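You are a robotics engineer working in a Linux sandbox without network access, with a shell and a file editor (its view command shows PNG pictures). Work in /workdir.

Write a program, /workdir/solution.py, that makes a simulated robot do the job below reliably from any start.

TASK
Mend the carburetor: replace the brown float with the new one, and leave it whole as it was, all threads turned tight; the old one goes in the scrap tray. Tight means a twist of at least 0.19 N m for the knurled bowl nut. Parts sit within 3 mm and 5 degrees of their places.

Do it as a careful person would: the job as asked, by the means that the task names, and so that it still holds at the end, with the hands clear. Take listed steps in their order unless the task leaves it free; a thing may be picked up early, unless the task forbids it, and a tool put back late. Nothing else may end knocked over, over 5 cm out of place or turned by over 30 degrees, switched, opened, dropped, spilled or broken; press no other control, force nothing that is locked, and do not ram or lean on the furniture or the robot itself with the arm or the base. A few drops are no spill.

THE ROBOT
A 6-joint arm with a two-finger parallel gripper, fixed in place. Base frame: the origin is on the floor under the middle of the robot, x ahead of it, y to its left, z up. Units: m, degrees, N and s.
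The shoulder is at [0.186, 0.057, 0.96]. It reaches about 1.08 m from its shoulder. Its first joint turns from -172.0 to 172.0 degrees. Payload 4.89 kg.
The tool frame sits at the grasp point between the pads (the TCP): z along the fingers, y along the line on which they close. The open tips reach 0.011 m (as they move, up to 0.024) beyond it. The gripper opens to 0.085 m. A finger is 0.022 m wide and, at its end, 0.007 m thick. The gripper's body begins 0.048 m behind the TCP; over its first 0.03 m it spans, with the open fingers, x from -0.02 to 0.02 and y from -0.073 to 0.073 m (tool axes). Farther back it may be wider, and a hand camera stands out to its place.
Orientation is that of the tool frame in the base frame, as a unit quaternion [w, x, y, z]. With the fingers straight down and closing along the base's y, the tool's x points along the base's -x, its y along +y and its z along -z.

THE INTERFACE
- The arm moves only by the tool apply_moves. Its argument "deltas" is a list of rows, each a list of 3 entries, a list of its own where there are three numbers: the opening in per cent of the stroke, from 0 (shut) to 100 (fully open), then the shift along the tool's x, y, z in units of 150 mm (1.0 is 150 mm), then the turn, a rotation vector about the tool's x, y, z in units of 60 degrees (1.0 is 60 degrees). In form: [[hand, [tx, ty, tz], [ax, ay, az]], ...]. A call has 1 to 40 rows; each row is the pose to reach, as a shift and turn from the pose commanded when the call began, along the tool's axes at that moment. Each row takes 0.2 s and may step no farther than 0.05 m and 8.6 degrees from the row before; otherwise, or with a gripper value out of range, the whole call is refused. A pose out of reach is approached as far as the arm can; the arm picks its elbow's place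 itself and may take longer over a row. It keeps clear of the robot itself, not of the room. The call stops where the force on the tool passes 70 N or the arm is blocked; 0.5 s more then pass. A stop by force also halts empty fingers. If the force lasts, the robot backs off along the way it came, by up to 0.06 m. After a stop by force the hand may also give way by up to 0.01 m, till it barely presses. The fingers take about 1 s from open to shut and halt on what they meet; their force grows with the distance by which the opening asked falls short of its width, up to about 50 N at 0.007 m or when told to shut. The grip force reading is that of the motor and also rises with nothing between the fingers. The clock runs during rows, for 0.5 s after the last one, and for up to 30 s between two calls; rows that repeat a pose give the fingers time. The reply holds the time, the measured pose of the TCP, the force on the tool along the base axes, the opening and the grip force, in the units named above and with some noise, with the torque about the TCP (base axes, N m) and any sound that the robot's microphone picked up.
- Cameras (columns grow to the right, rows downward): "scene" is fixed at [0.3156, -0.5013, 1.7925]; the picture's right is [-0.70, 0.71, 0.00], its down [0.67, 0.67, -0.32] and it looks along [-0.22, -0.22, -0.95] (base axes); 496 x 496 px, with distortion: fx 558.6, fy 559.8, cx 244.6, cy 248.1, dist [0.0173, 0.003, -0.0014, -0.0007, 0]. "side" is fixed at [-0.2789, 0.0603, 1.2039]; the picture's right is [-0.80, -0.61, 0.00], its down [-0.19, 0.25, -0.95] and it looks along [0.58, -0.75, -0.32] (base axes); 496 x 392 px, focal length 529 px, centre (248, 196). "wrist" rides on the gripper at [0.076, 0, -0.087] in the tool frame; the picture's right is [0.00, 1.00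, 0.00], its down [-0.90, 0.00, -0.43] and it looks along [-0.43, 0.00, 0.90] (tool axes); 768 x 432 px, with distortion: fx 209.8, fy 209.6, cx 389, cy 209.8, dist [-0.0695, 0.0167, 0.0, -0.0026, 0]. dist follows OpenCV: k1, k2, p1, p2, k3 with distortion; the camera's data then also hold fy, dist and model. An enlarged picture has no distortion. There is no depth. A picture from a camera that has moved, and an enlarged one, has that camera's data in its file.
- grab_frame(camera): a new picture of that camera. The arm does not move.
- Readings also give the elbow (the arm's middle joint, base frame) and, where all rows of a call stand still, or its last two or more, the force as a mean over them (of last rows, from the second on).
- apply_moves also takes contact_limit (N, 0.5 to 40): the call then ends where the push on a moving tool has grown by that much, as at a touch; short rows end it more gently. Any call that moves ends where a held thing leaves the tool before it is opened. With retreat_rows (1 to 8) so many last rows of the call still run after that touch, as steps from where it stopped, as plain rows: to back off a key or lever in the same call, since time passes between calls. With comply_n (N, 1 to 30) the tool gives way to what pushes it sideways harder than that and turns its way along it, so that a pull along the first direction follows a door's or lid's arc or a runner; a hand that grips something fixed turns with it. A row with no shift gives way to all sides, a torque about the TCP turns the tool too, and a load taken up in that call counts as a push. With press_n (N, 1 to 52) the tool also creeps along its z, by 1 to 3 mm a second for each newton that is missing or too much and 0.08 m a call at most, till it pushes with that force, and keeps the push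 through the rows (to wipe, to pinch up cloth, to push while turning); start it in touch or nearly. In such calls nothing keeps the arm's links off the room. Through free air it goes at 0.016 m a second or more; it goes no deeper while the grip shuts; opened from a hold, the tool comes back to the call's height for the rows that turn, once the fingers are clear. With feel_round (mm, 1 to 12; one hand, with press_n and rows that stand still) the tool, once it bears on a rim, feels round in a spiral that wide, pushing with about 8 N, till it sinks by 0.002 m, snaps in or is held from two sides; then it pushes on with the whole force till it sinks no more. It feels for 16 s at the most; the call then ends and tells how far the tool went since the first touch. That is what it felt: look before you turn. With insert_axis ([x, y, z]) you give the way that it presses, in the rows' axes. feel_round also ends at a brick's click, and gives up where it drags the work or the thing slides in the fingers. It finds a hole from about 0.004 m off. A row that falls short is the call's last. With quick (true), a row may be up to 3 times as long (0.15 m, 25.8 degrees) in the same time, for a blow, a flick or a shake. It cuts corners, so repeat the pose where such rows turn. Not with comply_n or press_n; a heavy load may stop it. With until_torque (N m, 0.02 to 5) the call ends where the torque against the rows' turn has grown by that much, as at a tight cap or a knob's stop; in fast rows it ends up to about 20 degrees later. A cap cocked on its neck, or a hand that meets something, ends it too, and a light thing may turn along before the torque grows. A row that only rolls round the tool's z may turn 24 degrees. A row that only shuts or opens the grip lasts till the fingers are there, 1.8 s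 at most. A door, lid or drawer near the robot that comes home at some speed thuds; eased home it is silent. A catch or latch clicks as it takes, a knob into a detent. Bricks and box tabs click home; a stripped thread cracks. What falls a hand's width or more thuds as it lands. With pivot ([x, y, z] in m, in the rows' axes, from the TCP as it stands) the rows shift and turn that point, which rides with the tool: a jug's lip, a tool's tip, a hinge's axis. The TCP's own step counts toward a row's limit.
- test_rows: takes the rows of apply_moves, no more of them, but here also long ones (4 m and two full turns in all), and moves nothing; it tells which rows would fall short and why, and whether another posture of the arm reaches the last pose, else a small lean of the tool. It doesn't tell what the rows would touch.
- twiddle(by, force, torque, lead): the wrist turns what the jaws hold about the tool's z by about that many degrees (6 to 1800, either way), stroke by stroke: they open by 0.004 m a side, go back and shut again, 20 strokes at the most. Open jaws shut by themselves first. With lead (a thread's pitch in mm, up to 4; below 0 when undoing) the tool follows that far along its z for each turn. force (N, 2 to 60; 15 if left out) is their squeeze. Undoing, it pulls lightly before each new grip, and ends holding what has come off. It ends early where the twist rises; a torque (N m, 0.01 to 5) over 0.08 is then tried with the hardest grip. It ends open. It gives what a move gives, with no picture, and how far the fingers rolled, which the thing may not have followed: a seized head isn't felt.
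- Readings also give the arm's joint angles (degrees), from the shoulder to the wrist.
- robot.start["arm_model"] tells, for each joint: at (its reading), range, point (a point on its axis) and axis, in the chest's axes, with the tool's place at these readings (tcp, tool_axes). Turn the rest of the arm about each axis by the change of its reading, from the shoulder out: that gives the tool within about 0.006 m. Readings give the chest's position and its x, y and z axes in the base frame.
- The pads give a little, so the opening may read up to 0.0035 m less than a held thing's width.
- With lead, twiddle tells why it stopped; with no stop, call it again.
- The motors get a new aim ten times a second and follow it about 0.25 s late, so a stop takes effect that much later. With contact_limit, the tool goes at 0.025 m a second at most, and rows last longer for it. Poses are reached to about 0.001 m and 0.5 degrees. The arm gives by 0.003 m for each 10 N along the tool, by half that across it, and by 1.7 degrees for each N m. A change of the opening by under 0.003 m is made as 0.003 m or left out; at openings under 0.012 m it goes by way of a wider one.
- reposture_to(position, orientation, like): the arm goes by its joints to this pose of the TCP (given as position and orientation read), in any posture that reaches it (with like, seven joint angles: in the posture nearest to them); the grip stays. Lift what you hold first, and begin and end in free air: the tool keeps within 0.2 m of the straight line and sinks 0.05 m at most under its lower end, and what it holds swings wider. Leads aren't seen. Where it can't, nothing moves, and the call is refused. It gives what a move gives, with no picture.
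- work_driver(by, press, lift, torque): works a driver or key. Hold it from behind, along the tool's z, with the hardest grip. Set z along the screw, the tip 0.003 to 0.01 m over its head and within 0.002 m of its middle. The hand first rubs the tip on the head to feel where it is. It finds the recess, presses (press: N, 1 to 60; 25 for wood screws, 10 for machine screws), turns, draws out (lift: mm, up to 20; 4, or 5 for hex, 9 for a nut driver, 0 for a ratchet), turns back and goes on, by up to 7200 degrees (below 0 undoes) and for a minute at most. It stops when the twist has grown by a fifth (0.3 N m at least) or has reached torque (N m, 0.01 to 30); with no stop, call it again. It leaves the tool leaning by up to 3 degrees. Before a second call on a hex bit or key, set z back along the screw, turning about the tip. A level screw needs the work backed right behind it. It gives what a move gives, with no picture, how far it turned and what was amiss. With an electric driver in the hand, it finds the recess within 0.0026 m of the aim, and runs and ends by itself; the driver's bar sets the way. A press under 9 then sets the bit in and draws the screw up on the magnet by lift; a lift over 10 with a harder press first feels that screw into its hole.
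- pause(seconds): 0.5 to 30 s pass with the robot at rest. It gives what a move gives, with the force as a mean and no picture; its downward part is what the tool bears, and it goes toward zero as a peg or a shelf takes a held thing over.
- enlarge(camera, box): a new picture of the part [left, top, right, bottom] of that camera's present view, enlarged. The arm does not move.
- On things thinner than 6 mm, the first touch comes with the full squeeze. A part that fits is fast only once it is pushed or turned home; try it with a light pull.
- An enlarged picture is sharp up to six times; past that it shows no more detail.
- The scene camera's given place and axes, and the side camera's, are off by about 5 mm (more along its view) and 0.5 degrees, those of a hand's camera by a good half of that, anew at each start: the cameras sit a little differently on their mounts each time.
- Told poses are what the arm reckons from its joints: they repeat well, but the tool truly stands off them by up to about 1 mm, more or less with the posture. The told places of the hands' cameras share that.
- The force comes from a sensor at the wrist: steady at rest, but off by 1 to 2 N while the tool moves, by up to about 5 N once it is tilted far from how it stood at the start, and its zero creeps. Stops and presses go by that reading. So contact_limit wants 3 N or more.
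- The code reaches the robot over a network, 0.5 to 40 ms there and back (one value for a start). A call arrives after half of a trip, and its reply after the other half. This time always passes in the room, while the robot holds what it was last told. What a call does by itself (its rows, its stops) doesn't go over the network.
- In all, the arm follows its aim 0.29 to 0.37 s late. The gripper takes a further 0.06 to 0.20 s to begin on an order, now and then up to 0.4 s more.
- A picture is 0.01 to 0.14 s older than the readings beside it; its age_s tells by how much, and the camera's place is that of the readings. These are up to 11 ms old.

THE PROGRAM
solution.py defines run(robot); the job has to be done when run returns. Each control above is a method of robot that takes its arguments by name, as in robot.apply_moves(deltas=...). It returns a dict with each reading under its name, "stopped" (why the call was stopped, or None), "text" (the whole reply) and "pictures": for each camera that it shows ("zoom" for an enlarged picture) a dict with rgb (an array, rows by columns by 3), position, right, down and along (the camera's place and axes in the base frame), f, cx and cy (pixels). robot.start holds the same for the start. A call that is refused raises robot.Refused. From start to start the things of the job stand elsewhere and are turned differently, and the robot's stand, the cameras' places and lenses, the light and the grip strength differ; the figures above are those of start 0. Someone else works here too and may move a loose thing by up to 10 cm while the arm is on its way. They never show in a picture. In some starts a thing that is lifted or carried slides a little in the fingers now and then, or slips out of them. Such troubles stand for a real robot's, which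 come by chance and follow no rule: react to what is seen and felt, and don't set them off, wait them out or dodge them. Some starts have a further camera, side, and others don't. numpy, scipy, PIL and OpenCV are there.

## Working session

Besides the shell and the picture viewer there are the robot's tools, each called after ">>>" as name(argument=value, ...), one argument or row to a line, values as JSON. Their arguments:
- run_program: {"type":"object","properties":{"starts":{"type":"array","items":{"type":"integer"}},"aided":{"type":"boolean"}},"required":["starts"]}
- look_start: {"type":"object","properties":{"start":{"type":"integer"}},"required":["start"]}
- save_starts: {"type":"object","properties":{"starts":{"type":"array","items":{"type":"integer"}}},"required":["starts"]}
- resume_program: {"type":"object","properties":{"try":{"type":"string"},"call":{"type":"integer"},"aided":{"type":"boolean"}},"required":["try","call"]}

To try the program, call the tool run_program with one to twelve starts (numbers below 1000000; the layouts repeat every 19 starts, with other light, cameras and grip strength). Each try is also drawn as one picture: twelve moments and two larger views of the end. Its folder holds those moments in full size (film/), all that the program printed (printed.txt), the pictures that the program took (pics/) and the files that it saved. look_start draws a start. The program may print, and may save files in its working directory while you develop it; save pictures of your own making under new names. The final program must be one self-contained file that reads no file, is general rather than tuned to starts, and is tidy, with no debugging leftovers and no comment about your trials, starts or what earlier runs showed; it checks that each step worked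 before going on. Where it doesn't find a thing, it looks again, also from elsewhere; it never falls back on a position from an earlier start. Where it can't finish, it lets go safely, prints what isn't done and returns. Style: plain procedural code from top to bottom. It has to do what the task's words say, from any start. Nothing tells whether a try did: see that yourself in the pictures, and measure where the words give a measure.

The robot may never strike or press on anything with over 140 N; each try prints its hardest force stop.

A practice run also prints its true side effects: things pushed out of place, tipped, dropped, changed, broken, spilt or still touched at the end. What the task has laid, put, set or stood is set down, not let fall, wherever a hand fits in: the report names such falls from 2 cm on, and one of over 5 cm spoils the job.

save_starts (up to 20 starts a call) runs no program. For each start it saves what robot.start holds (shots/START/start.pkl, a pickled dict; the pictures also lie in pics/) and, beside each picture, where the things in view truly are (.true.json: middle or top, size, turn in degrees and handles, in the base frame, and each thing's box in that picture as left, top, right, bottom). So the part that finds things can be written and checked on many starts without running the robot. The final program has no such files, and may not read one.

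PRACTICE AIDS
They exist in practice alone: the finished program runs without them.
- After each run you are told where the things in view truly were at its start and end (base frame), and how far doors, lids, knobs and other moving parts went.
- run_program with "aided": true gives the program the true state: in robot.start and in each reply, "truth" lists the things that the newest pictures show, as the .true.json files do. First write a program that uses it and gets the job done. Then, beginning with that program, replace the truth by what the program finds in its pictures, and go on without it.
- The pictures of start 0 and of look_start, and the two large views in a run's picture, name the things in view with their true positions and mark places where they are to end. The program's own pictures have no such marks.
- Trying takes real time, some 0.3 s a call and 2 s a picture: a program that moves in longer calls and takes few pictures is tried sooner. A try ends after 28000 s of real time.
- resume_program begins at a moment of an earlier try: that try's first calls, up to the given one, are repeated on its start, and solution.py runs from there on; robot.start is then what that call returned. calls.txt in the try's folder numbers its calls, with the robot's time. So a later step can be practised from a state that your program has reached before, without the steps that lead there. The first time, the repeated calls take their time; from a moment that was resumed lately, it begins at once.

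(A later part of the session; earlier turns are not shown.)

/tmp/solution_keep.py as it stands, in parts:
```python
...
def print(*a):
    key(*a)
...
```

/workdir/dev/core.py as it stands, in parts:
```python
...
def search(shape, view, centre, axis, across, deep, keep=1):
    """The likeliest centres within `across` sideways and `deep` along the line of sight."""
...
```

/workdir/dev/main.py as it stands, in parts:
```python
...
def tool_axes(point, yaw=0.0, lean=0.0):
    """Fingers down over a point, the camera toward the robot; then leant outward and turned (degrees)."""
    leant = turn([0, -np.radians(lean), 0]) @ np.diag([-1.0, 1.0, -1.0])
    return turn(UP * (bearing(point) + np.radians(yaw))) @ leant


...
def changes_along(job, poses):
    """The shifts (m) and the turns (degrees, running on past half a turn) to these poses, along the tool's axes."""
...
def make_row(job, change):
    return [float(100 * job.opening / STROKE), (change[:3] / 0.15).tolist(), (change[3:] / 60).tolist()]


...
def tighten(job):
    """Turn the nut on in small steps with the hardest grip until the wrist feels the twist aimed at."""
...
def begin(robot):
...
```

View /tmp/m1.png

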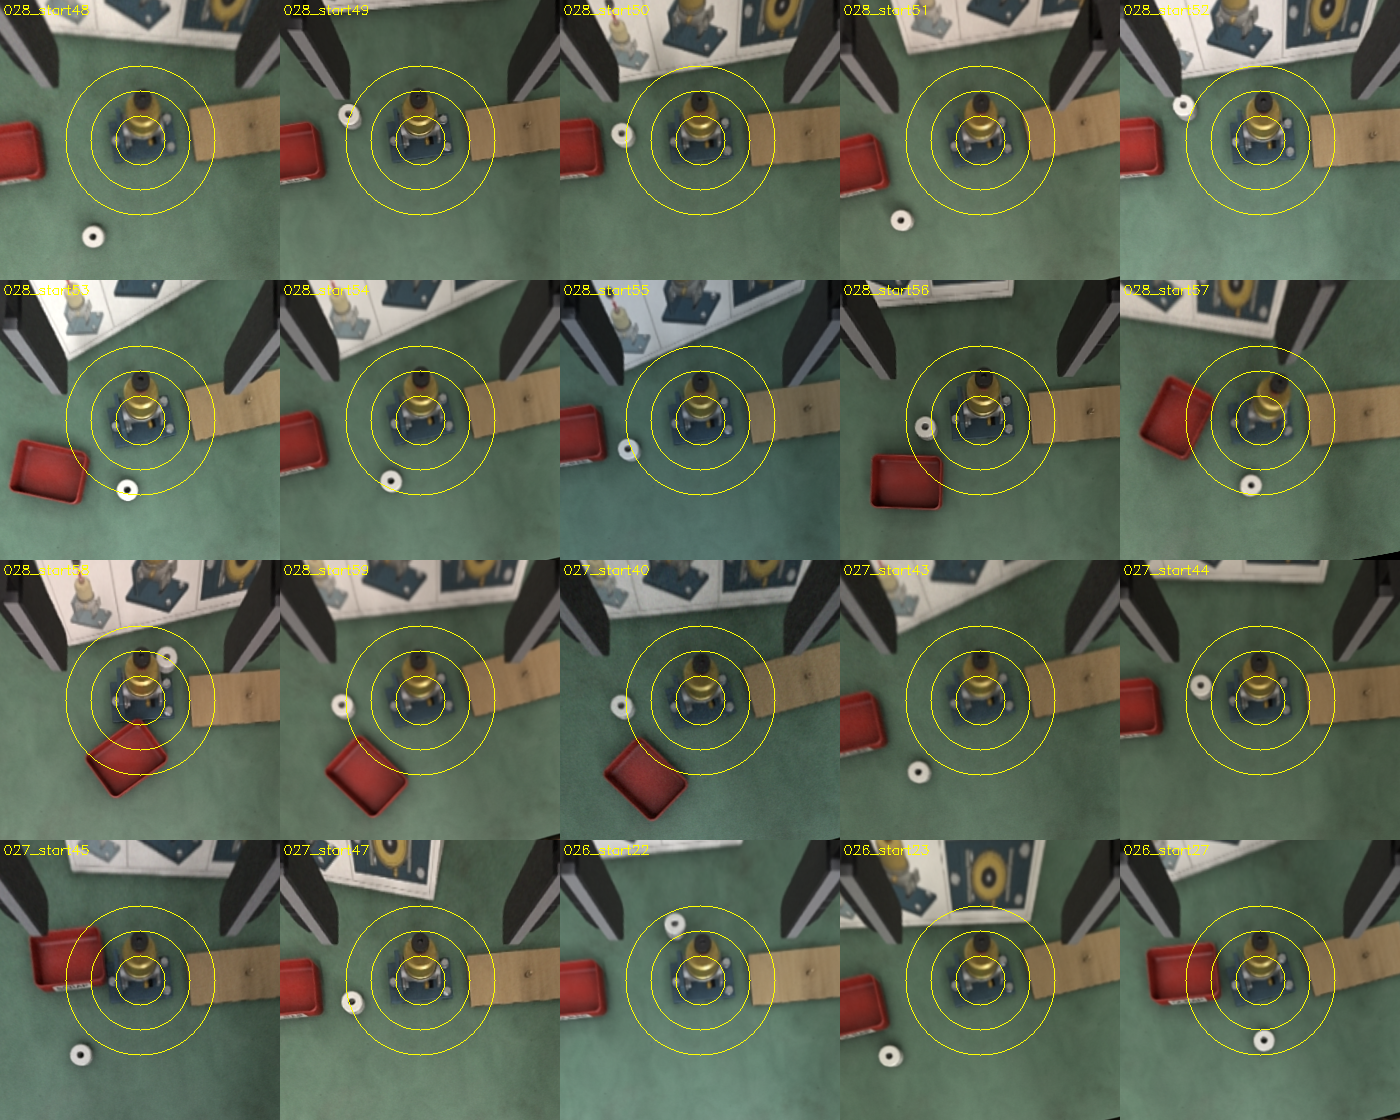

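```bash
cd /workdir; python - <<'E'
import glob,re,os,numpy as np
for d in sorted(glob.glob('runs/02[78]_*')):
    s=open(d+'/out.txt').read()
    m=re.search(r'> tighten(.*?)< tighten',s,re.S)
    if not m: print(d,'-'); continue
    t=[(l.split()[2],float(re.search(r'moment: \[.*?, .*?, (.*?)\]',l)[1])) for l in m[1].split('\n') if 'moment' in l]
    z=np.mean([v for k,v in t[:6] if k=='pause'])
    print(os.path.basename(d),'zero %.3f'%z,'last',[round(v-z,2) for k,v in t[-6:]],'crack' in s, set(re.findall(r'heard: (\w+)',s)))
E
python - <<'E'
import ast,re
src=open('/workdir/dev/main.py').read(); tree=ast.parse(src)
top=[]
for n in tree.body:
    if isinstance(n,(ast.FunctionDef,ast.ClassDef)): top.append(n.name)
    if isinstance(n,ast.Assign): top+=[x.id for t in n.targets for x in ast.walk(t) if isinstance(x,ast.Name)]
loads={x.id for x in ast.walk(tree) if isinstance(x,ast.Name) and isinstance(x.ctx,ast.Load)}
print('unused top',[t for t in top if t not in loads])
for f in tree.body:
    if isinstance(f,ast.FunctionDef):
        st={x.id for x in ast.walk(f) if isinstance(x,ast.Name) and isinstance(x.ctx,ast.Store)}|{a.arg for a in f.args.args}
        ld={x.id for x in ast.walk(f) if isinstance(x,ast.Name) and isinstance(x.ctx,ast.Load)}
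        if st-ld-{'_'}: print(f.name,st-ld-{'_'})
print(max(map(len,src.split('\n'))), re.findall(r'truth|open\(|pickle|trial|debug',src))
E
```

```text
027_start33 zero -0.013 last [np.float64(0.05), np.float64(0.17), np.float64(0.2), np.float64(0.29), np.float64(0.3), np.float64(0.01)] False set()
027_start34 zero 0.030 last [np.float64(0.18), np.float64(0.22), np.float64(0.22), np.float64(0.22), np.float64(0.31), np.float64(-0.02)] False set()
027_start35 zero -0.015 last [np.float64(0.24), np.float64(0.24), np.float64(0.29), np.float64(0.24), np.float64(0.4), np.float64(-0.01)] False set()
027_start36 zero 0.010 last [np.float64(0.24), np.float64(0.26), np.float64(0.29), np.float64(0.26), np.float64(0.36), np.float64(0.01)] False set()
027_start37 zero -0.038 last [np.float64(0.12), np.float64(0.2), np.float64(0.29), np.float64(0.28), np.float64(0.35), np.float64(-0.0)] False set()
027_start38 zero -0.003 last [np.float64(0.13), np.float64(0.2), np.float64(0.19), np.float64(0.19), np.float64(0.31), np.float64(0.0)] False set()
027_start39 zero 0.015 last [np.float64(0.12), np.float64(0.13), np.float64(0.24), np.float64(0.27), np.float64(0.34), np.float64(0.0)] False set()
027_start40 zero 0.003 last [np.float64(0.16), np.float64(0.24), np.float64(0.22), np.float64(0.28), np.float64(0.33), np.float64(-0.0)] False set()
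027_start43 zero 0.005 last [np.float64(0.12), np.float64(0.22), np.float64(0.26), np.float64(0.26), np.float64(0.32), np.float64(0.0)] False set()
027_start44 zero 0.007 last [np.float64(0.23), np.float64(0.18), np.float64(0.2), np.float64(0.29), np.float64(0.35), np.float64(0.0)] False set()
027_start45 zero -0.013 last [np.float64(0.09), np.float64(0.15), np.float64(0.26), np.float64(0.22), np.float64(0.32), np.float64(0.01)] False set()
027_start47 zero -0.010 last [np.float64(0.14), np.float64(0.27), np.float64(0.21), np.float64(0.25), np.float64(0.34), np.float64(0.01)] False set()
028_start48 zero 0.003 last [np.float64(0.29), np.float64(0.27), np.float64(0.28), np.float64(0.26), np.float64(0.36), np.float64(-0.02)] False set()
028_start49 zero -0.018 last [np.float64(0.25), np.float64(0.25), np.float64(0.29), np.float64(0.29), np.float64(0.37), np.float64(0.02)] False set()
028_start50 zero 0.007 last [np.float64(0.09), np.float64(0.2), np.float64(0.24), np.float64(0.28), np.float64(0.33), np.float64(-0.01)] False set()
028_start51 zero -0.020 last [np.float64(0.04), np.float64(0.13), np.float64(0.18), np.float64(0.28), np.float64(0.35), np.float64(0.0)] False set()
028_start52 zero -0.003 last [np.float64(0.22), np.float64(0.22), np.float64(0.19), np.float64(0.22), np.float64(0.31), np.float64(-0.02)] False set()
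028_start53 zero 0.000 last [np.float64(0.22), np.float64(0.18), np.float64(0.27), np.float64(0.19), np.float64(0.32), np.float64(0.0)] False set()
028_start54 zero -0.010 last [np.float64(0.21), np.float64(0.2), np.float64(0.27), np.float64(0.27), np.float64(0.32), np.float64(0.01)] False set()
028_start55 zero -0.010 last [np.float64(0.2), np.float64(0.27), np.float64(0.28), np.float64(0.27), np.float64(0.34), np.float64(-0.02)] False set()
028_start56 zero -0.007 last [np.float64(0.05), np.float64(0.28), np.float64(0.22), np.float64(0.26), np.float64(0.32), np.float64(0.03)] False set()
runs/028_start57 -
028_start58 zero 0.040 last [np.float64(0.24), np.float64(0.22), np.float64(0.25), np.float64(0.27), np.float64(0.36), np.float64(0.0)] False set()
028_start59 zero -0.003 last [np.float64(0.08), np.float64(0.08), np.float64(0.13), np.float64(0.24), np.float64(0.32), np.float64(0.0)] False set()
unused top ['run']
119 []
```

```bash
cd /workdir; cp dev/main.py solution.py; cmp dev/main.py solution.py && grep -c Spy solution.py; md5sum solution.py
```

```text
0
ee5dd56253542b498c9199d6c558a2a2  solution.py
```

>>> run_program(
  starts=[100,101,102,103,104,105,106,107,108,109,110,111],
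)

```text
start 100: the program ran to its end; ended at 697 s after 282 calls; force stops 0; side effects: none; picture: runs/029_start100/film.png
truly, at the start (base frame, m): new float middle [0.711, -0.023, 0.75], turned 172.0 degrees; float bowl middle [0.825, -0.17, 0.826], turned -90.0 degrees; knurled bowl nut middle [0.825, -0.17, 0.854], turned -90.0 degrees; scrap tray top [0.825, 0.09, 0.744], turned -90.0 degrees
truly, at the end (base frame, m): new float middle [0.825, -0.171, 0.822], turned 177.0 degrees; float bowl middle [0.825, -0.17, 0.826], turned -90.0 degrees; red sealing washer middle [0.824, -0.17, 0.845], turned -90.0 degrees; knurled bowl nut middle [0.825, -0.17, 0.854], turned -137.0 degrees; brown float middle [0.823, 0.092, 0.754], turned -69.0 degrees; scrap tray top [0.825, 0.09, 0.744], turned -90.0 degrees; carburetor parts board middle [0.815, -0.365, 0.752], turned -90.0 degrees; scrap tray middle [0.825, 0.09, 0.755], turned -90.0 degrees; carburetor leaflet middle [1.123, -0.191, 0.873], turned -77.0 degrees
The carburetor is mended.

start 101: the program ran to its end; ended at 735 s after 276 calls; force stops 0; side effects: none; picture: runs/029_start101/film.png
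truly, at the start (base frame, m): new float middle [0.089, -0.857, 0.75], turned 98.0 degrees; float bowl middle [-0.02, -0.825, 0.826], turned 180.0 degrees; knurled bowl nut middle [-0.02, -0.825, 0.854], turned 180.0 degrees; scrap tray top [0.24, -0.825, 0.744], turned 180.0 degrees; carburetor parts board middle [-0.215, -0.815, 0.752], turned 180.0 degrees
truly, at the end (base frame, m): new float middle [-0.02, -0.825, 0.822], turned 165.0 degrees; float bowl middle [-0.02, -0.825, 0.826], turned -178.0 degrees; red sealing washer middle [-0.02, -0.825, 0.845], turned -177.0 degrees; knurled bowl nut middle [-0.02, -0.825, 0.854], turned 136.0 degrees; brown float middle [0.239, -0.826, 0.754], turned -162.0 degrees; scrap tray top [0.24, -0.825, 0.744], turned 180.0 degrees; carburetor parts board middle [-0.215, -0.815, 0.752], turned 180.0 degrees; scrap tray middle [0.24, -0.825, 0.755], turned 180.0 degrees
The carburetor is mended.

start 102: the program ran to its end; ended at 697 s after 307 calls; force stops 0; side effects: none; picture: runs/029_start102/film.png
truly, at the start (base frame, m): new float middle [0.105, -0.64, 0.75], turned 63.0 degrees; float bowl middle [-0.02, -0.775, 0.826], turned -180.0 degrees; red sealing washer middle [-0.02, -0.775, 0.845], turned -180.0 degrees; knurled bowl nut middle [-0.02, -0.775, 0.854], turned -180.0 degrees; scrap tray top [0.109, -0.82, 0.744], turned -179.0 degrees
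truly, at the end (base frame, m): new float middle [-0.02, -0.774, 0.822], turned 53.0 degrees; float bowl middle [-0.02, -0.775, 0.826], turned -174.0 degrees; red sealing washer middle [-0.02, -0.775, 0.845], turned -177.0 degrees; knurled bowl nut middle [-0.02, -0.775, 0.854], turned 136.0 degrees; brown float middle [0.109, -0.82, 0.754], turned -171.0 degrees; scrap tray top [0.109, -0.82, 0.744], turned -179.0 degrees; scrap tray middle [0.109, -0.82, 0.755], turned -179.0 degrees; carburetor parts board middle [-0.215, -0.765, 0.752], turned -180.0 degrees
The carburetor is mended.

start 103: the program ran to its end; ended at 687 s after 284 calls; force stops 0; side effects: none; picture: runs/029_start103/film.png
truly, at the start (base frame, m): new float middle [0.754, -0.194, 0.75], turned 155.0 degrees; float bowl middle [0.875, -0.22, 0.826], turned -90.0 degrees; knurled bowl nut middle [0.875, -0.22, 0.854], turned -90.0 degrees; scrap tray top [0.916, -0.079, 0.744], turned -99.0 degrees; blue-topped workpiece middle [0.44, -0.475, 0.75], turned 180.0 degrees
truly, at the end (base frame, m): new float middle [0.875, -0.22, 0.822], turned 155.0 degrees; float bowl middle [0.875, -0.221, 0.826], turned -91.0 degrees; red sealing washer middle [0.875, -0.22, 0.845], turned -91.0 degrees; knurled bowl nut middle [0.875, -0.22, 0.854], turned -142.0 degrees; brown float middle [0.914, -0.08, 0.754], turned -80.0 degrees; scrap tray top [0.916, -0.079, 0.744], turned -99.0 degrees; scrap tray middle [0.916, -0.079, 0.755], turned -99.0 degrees; carburetor parts board middle [0.865, -0.415, 0.752], turned -90.0 degrees
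The carburetor is mended.

start 104: the program ran to its end; ended at 689 s after 280 calls; force stops 0; side effects: none; picture: runs/029_start104/film.png
truly, at the start (base frame, m): new float middle [0.791, 0.064, 0.75], turned -23.0 degrees; float bowl middle [0.825, -0.07, 0.826], turned -90.0 degrees; knurled bowl nut middle [0.825, -0.07, 0.854], turned -90.0 degrees; scrap tray top [0.825, 0.19, 0.744], turned -90.0 degrees; scrap tray middle [0.825, 0.19, 0.755], turned -90.0 degrees; tall flange nut middle [0.781, 0.311, 0.754], turned -90.0 degrees
truly, at the end (base frame, m): new float middle [0.825, -0.07, 0.822], turned -33.0 degrees; float bowl middle [0.826, -0.07, 0.826], turned -90.0 degrees; red sealing washer middle [0.825, -0.071, 0.845], turned -87.0 degrees; knurled bowl nut middle [0.825, -0.07, 0.854], turned -136.0 degrees; brown float middle [0.825, 0.189, 0.754], turned -71.0 degrees; scrap tray top [0.825, 0.19, 0.744], turned -90.0 degrees; carburetor parts board middle [0.815, -0.265, 0.752], turned -90.0 degrees; scrap tray middle [0.825, 0.19, 0.755], turned -90.0 degrees
The bowl nut slipped out of the fingers.
The carburetor is mended.

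start 105: the program ran to its end; ended at 677 s after 283 calls; force stops 0; side effects: none; picture: runs/029_start105/film.png
truly, at the start (base frame, m): new float middle [0.7, 0.0, 0.75], turned -46.0 degrees; float bowl middle [0.875, -0.12, 0.826], turned -90.0 degrees; knurled bowl nut middle [0.875, -0.12, 0.854], turned -90.0 degrees; scrap tray top [0.875, 0.14, 0.744], turned -90.0 degrees
truly, at the end (base frame, m): new float middle [0.874, -0.12, 0.822], turned -54.0 degrees; float bowl middle [0.875, -0.119, 0.826], turned -90.0 degrees; red sealing washer middle [0.875, -0.12, 0.845], turned -87.0 degrees; knurled bowl nut middle [0.875, -0.12, 0.854], turned -139.0 degrees; brown float middle [0.875, 0.138, 0.754], turned -72.0 degrees; scrap tray top [0.875, 0.14, 0.744], turned -90.0 degrees; carburetor parts board middle [0.865, -0.315, 0.752], turned -90.0 degrees; scrap tray middle [0.875, 0.14, 0.755], turned -90.0 degrees; carburetor leaflet middle [1.153, -0.184, 0.873], turned -104.0 degrees
The carburetor is mended.

start 106: the program ran to its end; ended at 694 s after 287 calls; force stops 0; side effects: none; picture: runs/029_start106/film.png
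truly, at the start (base frame, m): new float middle [0.934, 0.009, 0.75], turned 177.0 degrees; float bowl middle [0.875, -0.12, 0.826], turned -90.0 degrees; knurled bowl nut middle [0.875, -0.12, 0.854], turned -90.0 degrees; scrap tray top [0.875, 0.14, 0.744], turned -90.0 degrees; blue-topped workpiece middle [0.44, -0.375, 0.75], turned 180.0 degrees; short parallel middle [0.415, -0.47, 0.748], turned 180.0 degrees; short parallel middle [0.465, -0.47, 0.748], turned 180.0 degrees; strap clamp middle [0.443, -0.545, 0.745], turned 180.0 degrees; strap clamp middle [0.443, -0.593, 0.745], turned 180.0 degrees
truly, at the end (base frame, m): new float middle [0.875, -0.12, 0.822], turned 168.0 degrees; float bowl middle [0.876, -0.12, 0.826], turned -90.0 degrees; red sealing washer middle [0.875, -0.12, 0.845], turned -88.0 degrees; knurled bowl nut middle [0.875, -0.12, 0.854], turned -143.0 degrees; brown float middle [0.875, 0.138, 0.754], turned -72.0 degrees; scrap tray top [0.875, 0.14, 0.744], turned -90.0 degrees; carburetor parts board middle [0.865, -0.315, 0.752], turned -90.0 degrees; scrap tray middle [0.875, 0.14, 0.755], turned -90.0 degrees
The carburetor is mended.

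start 107: the program ran to its end; ended at 688 s after 284 calls; force stops 0; side effects: none; picture: runs/029_start107/film.png
truly, at the start (base frame, m): new float middle [0.797, 0.079, 0.75], turned 134.0 degrees; float bowl middle [0.775, -0.07, 0.826], turned -90.0 degrees; knurled bowl nut middle [0.775, -0.07, 0.854], turned -90.0 degrees; scrap tray top [0.775, 0.19, 0.744], turned -90.0 degrees; short parallel middle [0.365, -0.42, 0.748], turned 180.0 degrees; blue-topped workpiece middle [0.34, -0.325, 0.75], turned 180.0 degrees; short parallel middle [0.315, -0.42, 0.748], turned 180.0 degrees; strap clamp middle [0.343, -0.495, 0.745], turned 180.0 degrees; strap clamp middle [0.343, -0.543, 0.745], turned 180.0 degrees; tall step block middle [0.385, -0.595, 0.762], turned 180.0 degrees
truly, at the end (base frame, m): new float middle [0.774, -0.07, 0.822], turned 63.0 degrees; float bowl middle [0.775, -0.07, 0.826], turned -89.0 degrees; red sealing washer middle [0.775, -0.07, 0.845], turned -88.0 degrees; knurled bowl nut middle [0.775, -0.07, 0.854], turned -136.0 degrees; brown float middle [0.776, 0.188, 0.754], turned -70.0 degrees; scrap tray top [0.775, 0.19, 0.744], turned -90.0 degrees; carburetor parts board middle [0.765, -0.265, 0.752], turned -90.0 degrees; scrap tray middle [0.775, 0.19, 0.755], turned -90.0 degrees; carburetor leaflet middle [1.016, -0.095, 0.873], turned -85.0 degrees
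The carburetor is mended.

start 108: the program ran to its end; ended at 700 s after 281 calls; force stops 0; side effects: none; picture: runs/029_start108/film.png
truly, at the start (base frame, m): new float middle [0.703, 0.015, 0.75], turned -138.0 degrees; float bowl middle [0.825, -0.17, 0.826], turned -90.0 degrees; knurled bowl nut middle [0.825, -0.17, 0.854], turned -90.0 degrees; scrap tray top [0.825, 0.09, 0.744], turned -90.0 degrees; scrap tray middle [0.825, 0.09, 0.755], turned -90.0 degrees
truly, at the end (base frame, m): new float middle [0.825, -0.17, 0.822], turned -152.0 degrees; float bowl middle [0.825, -0.17, 0.826], turned -90.0 degrees; red sealing washer middle [0.825, -0.17, 0.845], turned -82.0 degrees; knurled bowl nut middle [0.825, -0.17, 0.854], turned -137.0 degrees; brown float middle [0.825, 0.091, 0.754], turned -70.0 degrees; scrap tray top [0.825, 0.09, 0.744], turned -90.0 degrees; carburetor parts board middle [0.815, -0.365, 0.752], turned -90.0 degrees; scrap tray middle [0.825, 0.09, 0.755], turned -90.0 degrees
The carburetor is mended.

start 109: the program ran to its end; ended at 710 s after 303 calls; force stops 0; side effects: none; picture: runs/029_start109/film.png
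truly, at the start (base frame, m): new float middle [0.123, -0.948, 0.75], turned 90.0 degrees; float bowl middle [-0.02, -0.875, 0.826], turned 180.0 degrees; red sealing washer middle [-0.02, -0.875, 0.845], turned 180.0 degrees; knurled bowl nut middle [-0.02, -0.875, 0.854], turned 180.0 degrees; scrap tray top [0.24, -0.875, 0.744], turned 180.0 degrees
truly, at the end (base frame, m): new float middle [-0.02, -0.876, 0.822], turned 96.0 degrees; float bowl middle [-0.02, -0.875, 0.826], turned -155.0 degrees; red sealing washer middle [-0.02, -0.875, 0.845], turned -178.0 degrees; knurled bowl nut middle [-0.02, -0.875, 0.854], turned 134.0 degrees; brown float middle [0.238, -0.875, 0.754], turned -163.0 degrees; scrap tray top [0.24, -0.875, 0.744], turned 180.0 degrees; carburetor parts board middle [-0.215, -0.865, 0.752], turned 180.0 degrees; scrap tray middle [0.24, -0.875, 0.755], turned 180.0 degrees; carburetor leaflet middle [-0.013, -1.117, 0.873], turned -176.0 degrees
The float bowl slipped out of the fingers.
The carburetor is mended.

start 110: the program ran to its end; ended at 690 s after 270 calls; force stops 0; side effects: none; picture: runs/029_start110/film.png
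truly, at the start (base frame, m): new float middle [0.698, -0.113, 0.75], turned 98.0 degrees; float bowl middle [0.825, -0.17, 0.826], turned -90.0 degrees; knurled bowl nut middle [0.825, -0.17, 0.854], turned -90.0 degrees; scrap tray top [0.762, 0.022, 0.744], turned 65.0 degrees
truly, at the end (base frame, m): new float middle [0.825, -0.17, 0.822], turned 95.0 degrees; float bowl middle [0.826, -0.17, 0.826], turned -91.0 degrees; red sealing washer middle [0.825, -0.17, 0.845], turned -88.0 degrees; knurled bowl nut middle [0.825, -0.17, 0.854], turned -137.0 degrees; brown float middle [0.763, 0.022, 0.754], turned -75.0 degrees; scrap tray top [0.762, 0.022, 0.744], turned 65.0 degrees; scrap tray middle [0.762, 0.022, 0.755], turned 65.0 degrees; carburetor parts board middle [0.815, -0.365, 0.752], turned -90.0 degrees
The carburetor is mended.

start 111: the program ran to its end; ended at 689 s after 272 calls; force stops 0; side effects: none; picture: runs/029_start111/film.png
truly, at the start (base frame, m): new float middle [0.716, -0.087, 0.75], turned 142.0 degrees; float bowl middle [0.825, -0.17, 0.826], turned -90.0 degrees; knurled bowl nut middle [0.825, -0.17, 0.854], turned -90.0 degrees; scrap tray top [0.825, 0.09, 0.744], turned -90.0 degrees
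truly, at the end (base frame, m): new float middle [0.825, -0.17, 0.822], turned 137.0 degrees; float bowl middle [0.825, -0.17, 0.826], turned -91.0 degrees; red sealing washer middle [0.825, -0.17, 0.845], turned -88.0 degrees; knurled bowl nut middle [0.825, -0.17, 0.854], turned -138.0 degrees; brown float middle [0.825, 0.091, 0.754], turned -70.0 degrees; scrap tray top [0.825, 0.09, 0.744], turned -90.0 degrees; carburetor parts board middle [0.815, -0.365, 0.752], turned -90.0 degrees; scrap tray middle [0.825, 0.09, 0.755], turned -90.0 degrees; carburetor leaflet middle [1.11, -0.21, 0.873], turned -78.0 degrees
The carburetor is mended.
```

View /workdir/runs/029_start109/film.png

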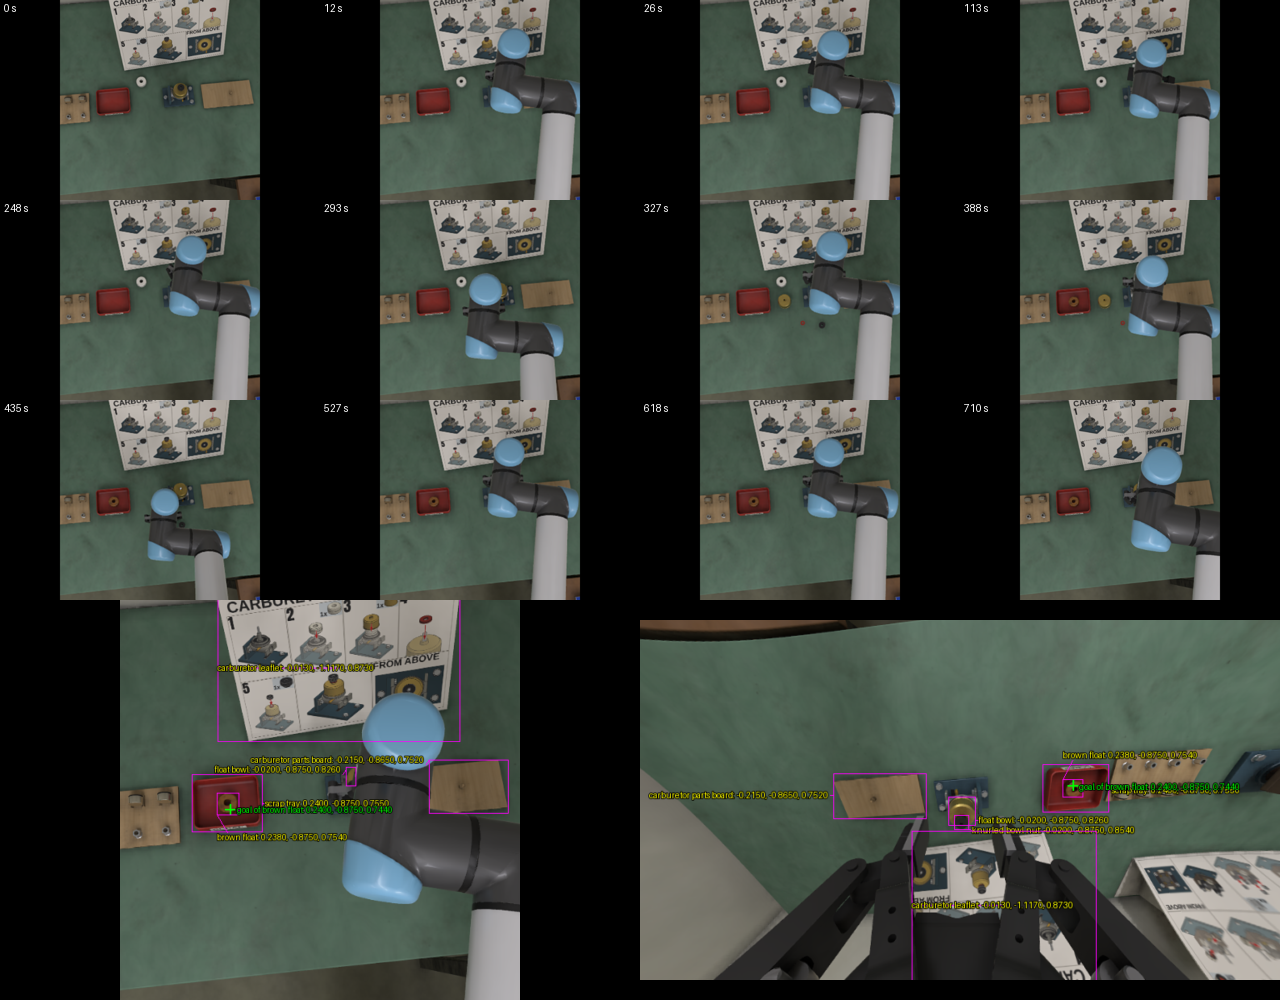

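>>> run_program(
  starts=[112,113,114,115,116,117,118],
)

```text
start 112: the program ran to its end; ended at 702 s after 302 calls; force stops 0; side effects: none; picture: runs/030_start112/film.png
truly, at the start (base frame, m): new float middle [0.835, 0.029, 0.75], turned 64.0 degrees; float bowl middle [0.875, -0.12, 0.826], turned -90.0 degrees; knurled bowl nut middle [0.875, -0.12, 0.854], turned -90.0 degrees; scrap tray top [0.875, 0.14, 0.744], turned -90.0 degrees
truly, at the end (base frame, m): new float middle [0.875, -0.12, 0.822], turned 8.0 degrees; float bowl middle [0.875, -0.121, 0.826], turned -90.0 degrees; red sealing washer middle [0.875, -0.12, 0.845], turned -82.0 degrees; knurled bowl nut middle [0.875, -0.12, 0.854], turned -143.0 degrees; brown float middle [0.875, 0.138, 0.754], turned -72.0 degrees; scrap tray top [0.875, 0.14, 0.744], turned -90.0 degrees; carburetor parts board middle [0.865, -0.315, 0.752], turned -90.0 degrees; scrap tray middle [0.875, 0.14, 0.755], turned -90.0 degrees; carburetor leaflet middle [1.141, -0.134, 0.873], turned -74.0 degrees
The sealing washer slipped out of the fingers.
The carburetor is mended.

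start 113: the program ran to its end; ended at 695 s after 285 calls; force stops 0; side effects: none; picture: runs/030_start113/film.png
truly, at the start (base frame, m): new float middle [0.861, 0.04, 0.75], turned 153.0 degrees; float bowl middle [0.875, -0.07, 0.826], turned -90.0 degrees; knurled bowl nut middle [0.875, -0.07, 0.854], turned -90.0 degrees; scrap tray top [0.758, 0.082, 0.744], turned -97.0 degrees; scrap tray middle [0.758, 0.082, 0.755], turned -97.0 degrees
truly, at the end (base frame, m): new float middle [0.874, -0.07, 0.822], turned -169.0 degrees; float bowl middle [0.875, -0.07, 0.826], turned -89.0 degrees; red sealing washer middle [0.875, -0.07, 0.845], turned -89.0 degrees; knurled bowl nut middle [0.875, -0.07, 0.854], turned -139.0 degrees; brown float middle [0.758, 0.08, 0.754], turned -79.0 degrees; scrap tray top [0.758, 0.082, 0.744], turned -97.0 degrees; scrap tray middle [0.758, 0.082, 0.755], turned -97.0 degrees; carburetor parts board middle [0.865, -0.265, 0.752], turned -90.0 degrees
The carburetor is mended.

start 114: the program ran to its end; ended at 655 s after 3514 calls; force stops 0; side effects: none; picture: runs/030_start114/film.png
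truly, at the start (base frame, m): new float middle [0.015, -0.598, 0.75], turned 4.0 degrees; float bowl middle [-0.02, -0.725, 0.826], turned 180.0 degrees; knurled bowl nut middle [-0.02, -0.725, 0.854], turned 180.0 degrees; scrap tray top [0.142, -0.739, 0.744], turned 57.0 degrees; carburetor parts board middle [-0.215, -0.715, 0.752], turned 180.0 degrees
truly, at the end (base frame, m): new float middle [-0.02, -0.725, 0.822], turned -42.0 degrees; float bowl middle [-0.074, -0.562, 0.766], turned -101.0 degrees; red sealing washer middle [0.07, -0.524, 0.741], turned -172.0 degrees; knurled bowl nut middle [0.106, -0.596, 0.747], turned 170.0 degrees; brown float middle [0.139, -0.738, 0.754], turned -153.0 degrees; scrap tray top [0.142, -0.739, 0.744], turned 57.0 degrees; scrap tray middle [0.142, -0.739, 0.755], turned 57.0 degrees; carburetor parts board middle [-0.215, -0.715, 0.752], turned 180.0 degrees
The float bowl slipped out of the fingers.
Stopped: the float bowl did not get to its place. Not done: close the carburetor, tighten the bowl nut.

start 115: the program ran to its end; ended at 682 s after 322 calls; force stops 0; side effects: none; picture: runs/030_start115/film.png
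truly, at the start (base frame, m): new float middle [0.998, -0.123, 0.75], turned 71.0 degrees; float bowl middle [0.925, -0.07, 0.826], turned -90.0 degrees; knurled bowl nut middle [0.925, -0.07, 0.854], turned -90.0 degrees; scrap tray top [0.807, -0.032, 0.744], turned 122.0 degrees; blue-topped workpiece middle [0.49, -0.325, 0.75], turned 180.0 degrees; short parallel middle [0.515, -0.42, 0.748], turned 180.0 degrees; short parallel middle [0.465, -0.42, 0.748], turned 180.0 degrees; strap clamp middle [0.493, -0.495, 0.745], turned 180.0 degrees; strap clamp middle [0.493, -0.543, 0.745], turned 180.0 degrees
truly, at the end (base frame, m): new float middle [0.925, -0.07, 0.822], turned 73.0 degrees; float bowl middle [0.925, -0.07, 0.826], turned -90.0 degrees; red sealing washer middle [0.925, -0.07, 0.845], turned -89.0 degrees; knurled bowl nut middle [0.925, -0.07, 0.854], turned -136.0 degrees; brown float middle [0.806, -0.034, 0.754], turned -83.0 degrees; scrap tray top [0.807, -0.032, 0.744], turned 122.0 degrees; scrap tray middle [0.807, -0.032, 0.755], turned 122.0 degrees; carburetor parts board middle [0.915, -0.265, 0.752], turned -90.0 degrees; carburetor leaflet middle [1.174, -0.123, 0.873], turned -81.0 degrees
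The carburetor is mended.

start 116: the program ran to its end; ended at 704 s after 284 calls; force stops 0; side effects: none; picture: runs/030_start116/film.png
truly, at the start (base frame, m): new float middle [0.9, -0.073, 0.75], turned 72.0 degrees; float bowl middle [0.875, -0.22, 0.826], turned -90.0 degrees; knurled bowl nut middle [0.875, -0.22, 0.854], turned -90.0 degrees; scrap tray top [0.754, -0.083, 0.744], turned 31.0 degrees; blue-topped workpiece middle [0.44, -0.475, 0.75], turned 180.0 degrees
truly, at the end (base frame, m): new float middle [0.874, -0.22, 0.822], turned 61.0 degrees; float bowl middle [0.875, -0.22, 0.826], turned -91.0 degrees; red sealing washer middle [0.875, -0.22, 0.845], turned -84.0 degrees; knurled bowl nut middle [0.875, -0.22, 0.854], turned -139.0 degrees; brown float middle [0.752, -0.082, 0.754], turned -112.0 degrees; scrap tray top [0.754, -0.083, 0.744], turned 31.0 degrees; scrap tray middle [0.754, -0.083, 0.755], turned 31.0 degrees; carburetor parts board middle [0.865, -0.415, 0.752], turned -90.0 degrees; carburetor leaflet middle [1.146, -0.266, 0.873], turned -99.0 degrees
The carburetor is mended.

start 117: the program ran to its end; ended at 692 s after 288 calls; force stops 0; side effects: none; picture: runs/030_start117/film.png
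truly, at the start (base frame, m): new float middle [0.883, -0.028, 0.75], turned -57.0 degrees; float bowl middle [0.775, -0.07, 0.826], turned -90.0 degrees; knurled bowl nut middle [0.775, -0.07, 0.854], turned -90.0 degrees; scrap tray top [0.775, 0.19, 0.744], turned -90.0 degrees; carburetor parts board middle [0.765, -0.265, 0.752], turned -90.0 degrees; blue-topped workpiece middle [0.34, -0.325, 0.75], turned 180.0 degrees
truly, at the end (base frame, m): new float middle [0.775, -0.071, 0.822], turned -46.0 degrees; float bowl middle [0.775, -0.069, 0.826], turned -86.0 degrees; red sealing washer middle [0.775, -0.071, 0.845], turned -82.0 degrees; knurled bowl nut middle [0.775, -0.07, 0.854], turned -135.0 degrees; brown float middle [0.776, 0.188, 0.754], turned -67.0 degrees; scrap tray top [0.775, 0.19, 0.744], turned -90.0 degrees; carburetor parts board middle [0.765, -0.265, 0.752], turned -90.0 degrees; scrap tray middle [0.775, 0.19, 0.755], turned -90.0 degrees
The carburetor is mended.

start 118: the program ran to its end; ended at 700 s after 284 calls; force stops 0; side effects: none; picture: runs/030_start118/film.png
truly, at the start (base frame, m): new float middle [0.669, 0.035, 0.75], turned -4.0 degrees; float bowl middle [0.775, -0.17, 0.826], turned -90.0 degrees; knurled bowl nut middle [0.775, -0.17, 0.854], turned -90.0 degrees; scrap tray top [0.775, 0.09, 0.744], turned -90.0 degrees; blue-topped workpiece middle [0.34, -0.425, 0.75], turned 180.0 degrees; short parallel middle [0.365, -0.52, 0.748], turned 180.0 degrees; short parallel middle [0.315, -0.52, 0.748], turned 180.0 degrees
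truly, at the end (base frame, m): new float middle [0.775, -0.17, 0.822], turned -21.0 degrees; float bowl middle [0.776, -0.17, 0.826], turned -90.0 degrees; red sealing washer middle [0.775, -0.17, 0.845], turned -91.0 degrees; knurled bowl nut middle [0.775, -0.17, 0.854], turned -140.0 degrees; brown float middle [0.775, 0.088, 0.754], turned -69.0 degrees; scrap tray top [0.775, 0.09, 0.744], turned -90.0 degrees; carburetor parts board middle [0.765, -0.365, 0.752], turned -90.0 degrees; scrap tray middle [0.775, 0.09, 0.755], turned -90.0 degrees; carburetor leaflet middle [1.004, -0.106, 0.873], turned -101.0 degrees
The carburetor is mended.
```

View /workdir/runs/030_start114/film.png

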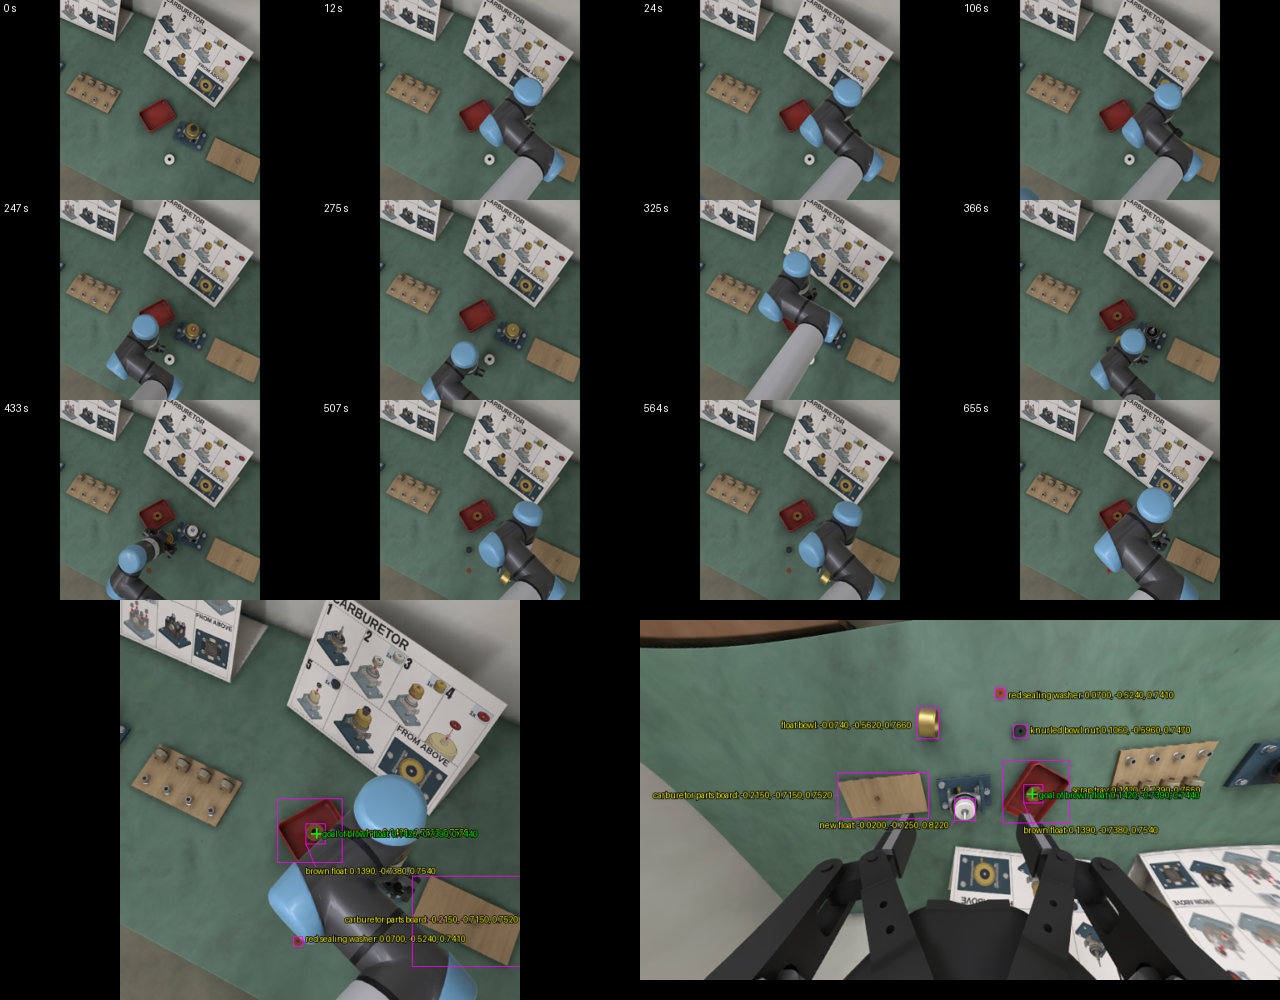

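```bash
cd /workdir; awk '{k=$4; if(k==p){n++} else { if(p!="") printf "%s:%s x%d (%ss) | ", s,p,n,t; s=$1; n=1; t=$2}; p=k} END{print p,n}' runs/030_start114/calls.txt | cut -c1-7000; ls runs/030_start114/pics | grep -c png
```

```text
1:grab_frame x1 (0.1s) | 2:enlarge x1 (0.1s) | 3:test_rows x2 (1.4s) | 5:apply_moves x1 (5.8s) | 6:grab_frame x1 (5.8s) | 7:enlarge x1 (5.9s) | 8:test_rows x1 (6.5s) | 9:apply_moves x1 (8.1s) | 10:enlarge x1 (8.1s) | 11:apply_moves x5 (10.8s) | 16:enlarge x1 (19.0s) | 17:grab_frame x1 (19.5s) | 18:apply_moves x1 (23.9s) | 19:enlarge x1 (23.9s) | 20:grab_frame x1 (24.4s) | 21:apply_moves x1 (27.0s) | 22:enlarge x1 (27.1s) | 23:apply_moves x1 (28.7s) | 24:enlarge x1 (28.7s) | 25:grab_frame x1 (29.1s) | 26:apply_moves x1 (31.6s) | 27:test_rows x1 (31.6s) | 28:apply_moves x1 (32.6s) | 29:grab_frame x1 (32.6s) | 30:enlarge x1 (32.7s) | 31:test_rows x1 (33.3s) | 32:apply_moves x2 (34.3s) | 34:enlarge x1 (37.7s) | 35:twiddle x1 (105.8s) | 36:apply_moves x1 (108.6s) | 37:enlarge x1 (108.7s) | 38:apply_moves x1 (109.8s) | 39:twiddle x1 (178.2s) | 40:apply_moves x1 (181.3s) | 41:enlarge x1 (181.3s) | 42:apply_moves x1 (182.5s) | 43:twiddle x1 (234.7s) | 44:apply_moves x1 (235.8s) | 45:enlarge x1 (235.8s) | 46:apply_moves x2 (237.0s) | 48:test_rows x10 (241.7s) | 58:apply_moves x1 (244.7s) | 59:enlarge x1 (244.7s) | 60:apply_moves x6 (246.0s) | 66:test_rows x1 (254.7s) | 67:apply_moves x1 (255.7s) | 68:grab_frame x1 (255.7s) | 69:enlarge x1 (255.8s) | 70:apply_moves x1 (257.8s) | 71:test_rows x1 (257.9s) | 72:apply_moves x1 (259.7s) | 73:grab_frame x1 (259.8s) | 74:enlarge x1 (259.9s) | 75:test_rows x1 (260.1s) | 76:apply_moves x2 (261.2s) | 78:enlarge x1 (265.2s) | 79:apply_moves x1 (266.7s) | 80:enlarge x1 (266.7s) | 81:apply_moves x1 (268.1s) |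 82:test_rows x19 (268.3s) | 101:apply_moves x1 (272.4s) | 102:enlarge x1 (272.4s) | 103:apply_moves x6 (273.6s) | 109:test_rows x1 (282.4s) | 110:apply_moves x1 (283.4s) | 111:grab_frame x1 (283.5s) | 112:enlarge x1 (283.6s) | 113:apply_moves x1 (285.4s) | 114:test_rows x1 (285.5s) | 115:apply_moves x1 (287.5s) | 116:grab_frame x1 (287.6s) | 117:enlarge x1 (287.6s) | 118:test_rows x1 (289.0s) | 119:apply_moves x3 (290.0s) | 122:enlarge x1 (295.8s) | 123:apply_moves x1 (298.2s) | 124:enlarge x1 (298.3s) | 125:apply_moves x1 (300.1s) | 126:test_rows x31 (300.2s) | 157:apply_moves x1 (305.0s) | 158:enlarge x1 (305.0s) | 159:apply_moves x5 (307.1s) | 164:test_rows x1 (314.4s) | 165:apply_moves x1 (315.4s) | 166:grab_frame x1 (315.5s) | 167:enlarge x1 (315.6s) | 168:apply_moves x1 (318.1s) | 169:test_rows x1 (318.2s) | 170:apply_moves x1 (321.4s) | 171:grab_frame x1 (321.4s) | 172:enlarge x1 (321.5s) | 173:grab_frame x1 (322.0s) | 174:test_rows x1 (323.0s) | 175:apply_moves x1 (325.4s) | 176:grab_frame x1 (325.4s) | 177:test_rows x1 (326.2s) | 178:apply_moves x3 (328.6s) | 181:enlarge x1 (334.3s) | 182:apply_moves x1 (336.5s) | 183:enlarge x1 (336.5s) | 184:apply_moves x1 (338.1s) | 185:test_rows x1 (338.2s) | 186:apply_moves x1 (340.6s) | 187:enlarge x1 (340.6s) | 188:apply_moves x5 (342.0s) | 193:test_rows x1 (350.0s) | 194:apply_moves x1 (351.2s) | 195:grab_frame x1 (351.2s) | 196:enlarge x1 (351.3s) | 197:grab_frame x1 (351.9s) | 198:apply_moves x1 (353.6s) | 199:test_rows x1 (353.8s) | 200:apply_moves x1 (355.6s) | 201:grab_frame x1 (355.6s) | 202:enlarge x1 (355.7s) | 203:test_rows x1 (356.3s) | 204:apply_moves x3 (357.4s) | 207:enlarge x1 (366.0s) | 208:apply_moves x1 (368.4s) | 209:enlarge x1 (368.4s) | 210:apply_moves x1 (370.0s) | 211:test_rows x1 (370.1s) | 212:apply_moves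 x1 (372.4s) | 213:enlarge x1 (372.4s) | 214:apply_moves x5 (374.8s) | 219:test_rows x1 (381.7s) | 220:apply_moves x1 (382.7s) | 221:grab_frame x1 (382.7s) | 222:enlarge x1 (382.8s) | 223:apply_moves x1 (389.8s) | 224:test_rows x1 (390.0s) | 225:apply_moves x1 (393.2s) | 226:grab_frame x1 (393.3s) | 227:enlarge x1 (393.4s) | 228:test_rows x1 (394.9s) | 229:apply_moves x3 (398.1s) | 232:enlarge x1 (406.6s) | 233:apply_moves x1 (409.2s) | 234:enlarge x1 (409.2s) | 235:apply_moves x1 (410.9s) | 236:test_rows x1 (410.9s) | 237:apply_moves x1 (412.9s) | 238:pause x1 (415.4s) | 239:apply_moves x2 (416.4s) | 241:test_rows x1 (417.9s) | 242:apply_moves x1 (418.9s) | 243:grab_frame x1 (418.9s) | 244:enlarge x1 (419.0s) | 245:grab_frame x1 (422.6s) | 246:test_rows x1 (422.9s) | 247:apply_moves x1 (424.4s) | 248:grab_frame x1 (424.4s) | 249:enlarge x1 (424.5s) | 250:test_rows x1 (426.0s) | 251:apply_moves x3 (427.8s) | 254:enlarge x1 (436.3s) | 255:apply_moves x1 (438.7s) | 256:enlarge x1 (438.7s) | 257:apply_moves x1 (440.6s) | 258:test_rows x13 (440.8s) | 271:apply_moves x1 (445.9s) | 272:enlarge x1 (445.9s) | 273:apply_moves x6 (447.4s) | 279:test_rows x67 (456.1s) | 346:apply_moves x1 (459.5s) | 347:grab_frame x1 (459.5s) | 348:enlarge x1 (459.6s) | 349:test_rows x54 (465.5s) | 403:apply_moves x1 (467.8s) | 404:test_rows x181 (467.9s) | 585:apply_moves x1 (474.0s) | 586:grab_frame x1 (474.1s) | 587:enlarge x1 (474.1s) | 588:test_rows x54 (480.2s) | 642:apply_moves x1 (482.4s) | 643:test_rows x181 (482.6s) | 824:apply_moves x1 (487.6s) | 825:grab_frame x1 (487.6s) | 826:enlarge x1 (487.7s) | 827:test_rows x54 (494.3s) | 881:apply_moves x1 (496.6s) | 882:test_rows x181 (496.7s) | 1063:apply_moves x1 (501.8s) | 1064:grab_frame x1 (501.9s) | 1065:enlarge x1 (501.9s) | 1066:test_rows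 x54 (507.2s) | 1120:apply_moves x1 (509.4s) | 1121:test_rows x181 (509.6s) | 1302:apply_moves x1 (514.6s) | 1303:grab_frame x1 (514.6s) | 1304:enlarge x1 (514.7s) | 1305:test_rows x54 (521.6s) | 1359:apply_moves x1 (523.9s) | 1360:test_rows x181 (524.0s) | 1541:apply_moves x1 (529.0s) | 1542:grab_frame x1 (529.0s) | 1543:enlarge x1 (529.1s) | 1544:test_rows x54 (535.0s) | 1598:apply_moves x1 (537.2s) | 1599:test_rows x181 (537.3s) | 1780:apply_moves x1 (542.5s) | 1781:grab_frame x1 (542.5s) | 1782:enlarge x1 (542.6s) | 1783:test_rows x54 (550.1s) | 1837:apply_moves x1 (552.4s) | 1838:test_rows x181 (552.5s) | 2019:apply_moves x1 (557.7s) | 2020:grab_frame x1 (557.7s) | 2021:enlarge x1 (557.8s) | 2022:test_rows x54 (563.9s) | 2076:apply_moves x1 (566.2s) | 2077:test_rows x181 (566.4s) | 2258:apply_moves x1 (571.5s) | 2259:grab_frame x1 (571.5s) | 2260:enlarge x1 (571.6s) | 2261:test_rows x54 (576.2s) | 2315:apply_moves x1 (578.4s) | 2316:test_rows x181 (578.6s) | 2497:apply_moves x1 (583.6s) | 2498:grab_frame x1 (583.7s) | 2499:enlarge x1 (583.8s) | 2500:test_rows x54 (590.1s) | 2554:apply_moves x1 (592.4s) | 2555:test_rows x181 (592.5s) | 2736:apply_moves x1 (597.8s) | 2737:grab_frame x1 (597.9s) | 2738:enlarge x1 (598.0s) | 2739:test_rows x54 (604.0s) | 2793:apply_moves x1 (606.3s) | 2794:test_rows x181 (606.5s) | 2975:apply_moves x1 (611.8s) | 2976:grab_frame x1 (611.8s) | 2977:enlarge x1 (611.9s) | 2978:test_rows x54 (620.0s) | 3032:apply_moves x1 (622.3s) | 3033:test_rows x181 (622.5s) | 3214:apply_moves x1 (627.8s) | 3215:grab_frame x1 (627.8s) | 3216:enlarge x1 (627.9s) | 3217:test_rows x54 (635.4s) | 3271:apply_moves x1 (637.6s) | 3272:test_rows x181 (637.8s) | 3453:apply_moves x1 (643.0s) | 3454:grab_frame x1 (643.0s) | 3455:enlarge x1 (643.1s) | 3456:test_rows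 x54 (650.4s) | 3510:apply
96
```

```bash
cd /workdir; cat dev/main.py > solution.py; cat >> solution.py <<'E'


def run(robot):
    job = begin(robot)
    out = []
    for name, yaw, lean, z in (('upright top', 0, 0, 0.91), ('upright low', 0, 0, 0.77), ('lean+45 top', 90, 45, 0.91), ('lean-45 top', 90, -45, 0.91)):
        out.append(name + '  x from -0.25 to 0.35 by 0.05')
        for y in np.arange(-0.45, -0.86, -0.05):
            line = ''
            for x in np.arange(-0.25, 0.36, 0.05):
                p = np.array([x, y, z])
                ch = changes_along(job, [(p, tool_axes(p, yaw, lean))])
                t = robot.test_rows(deltas=[make_row(job, c) for c in ch[1:]])['text']
                line += ' .' if 'short by' not in t else ' B' if 'body' in t else ' R'
                if abs(x + 0.05) < 0.01 and abs(y + 0.55) < 0.01 and lean == 0 and z > 0.9: full = t
            out.append('%.2f' % y + line)
    print('\n'.join(out)); print(full); print(robot.start['arm_model'])
E
```

```text
(no output)
```

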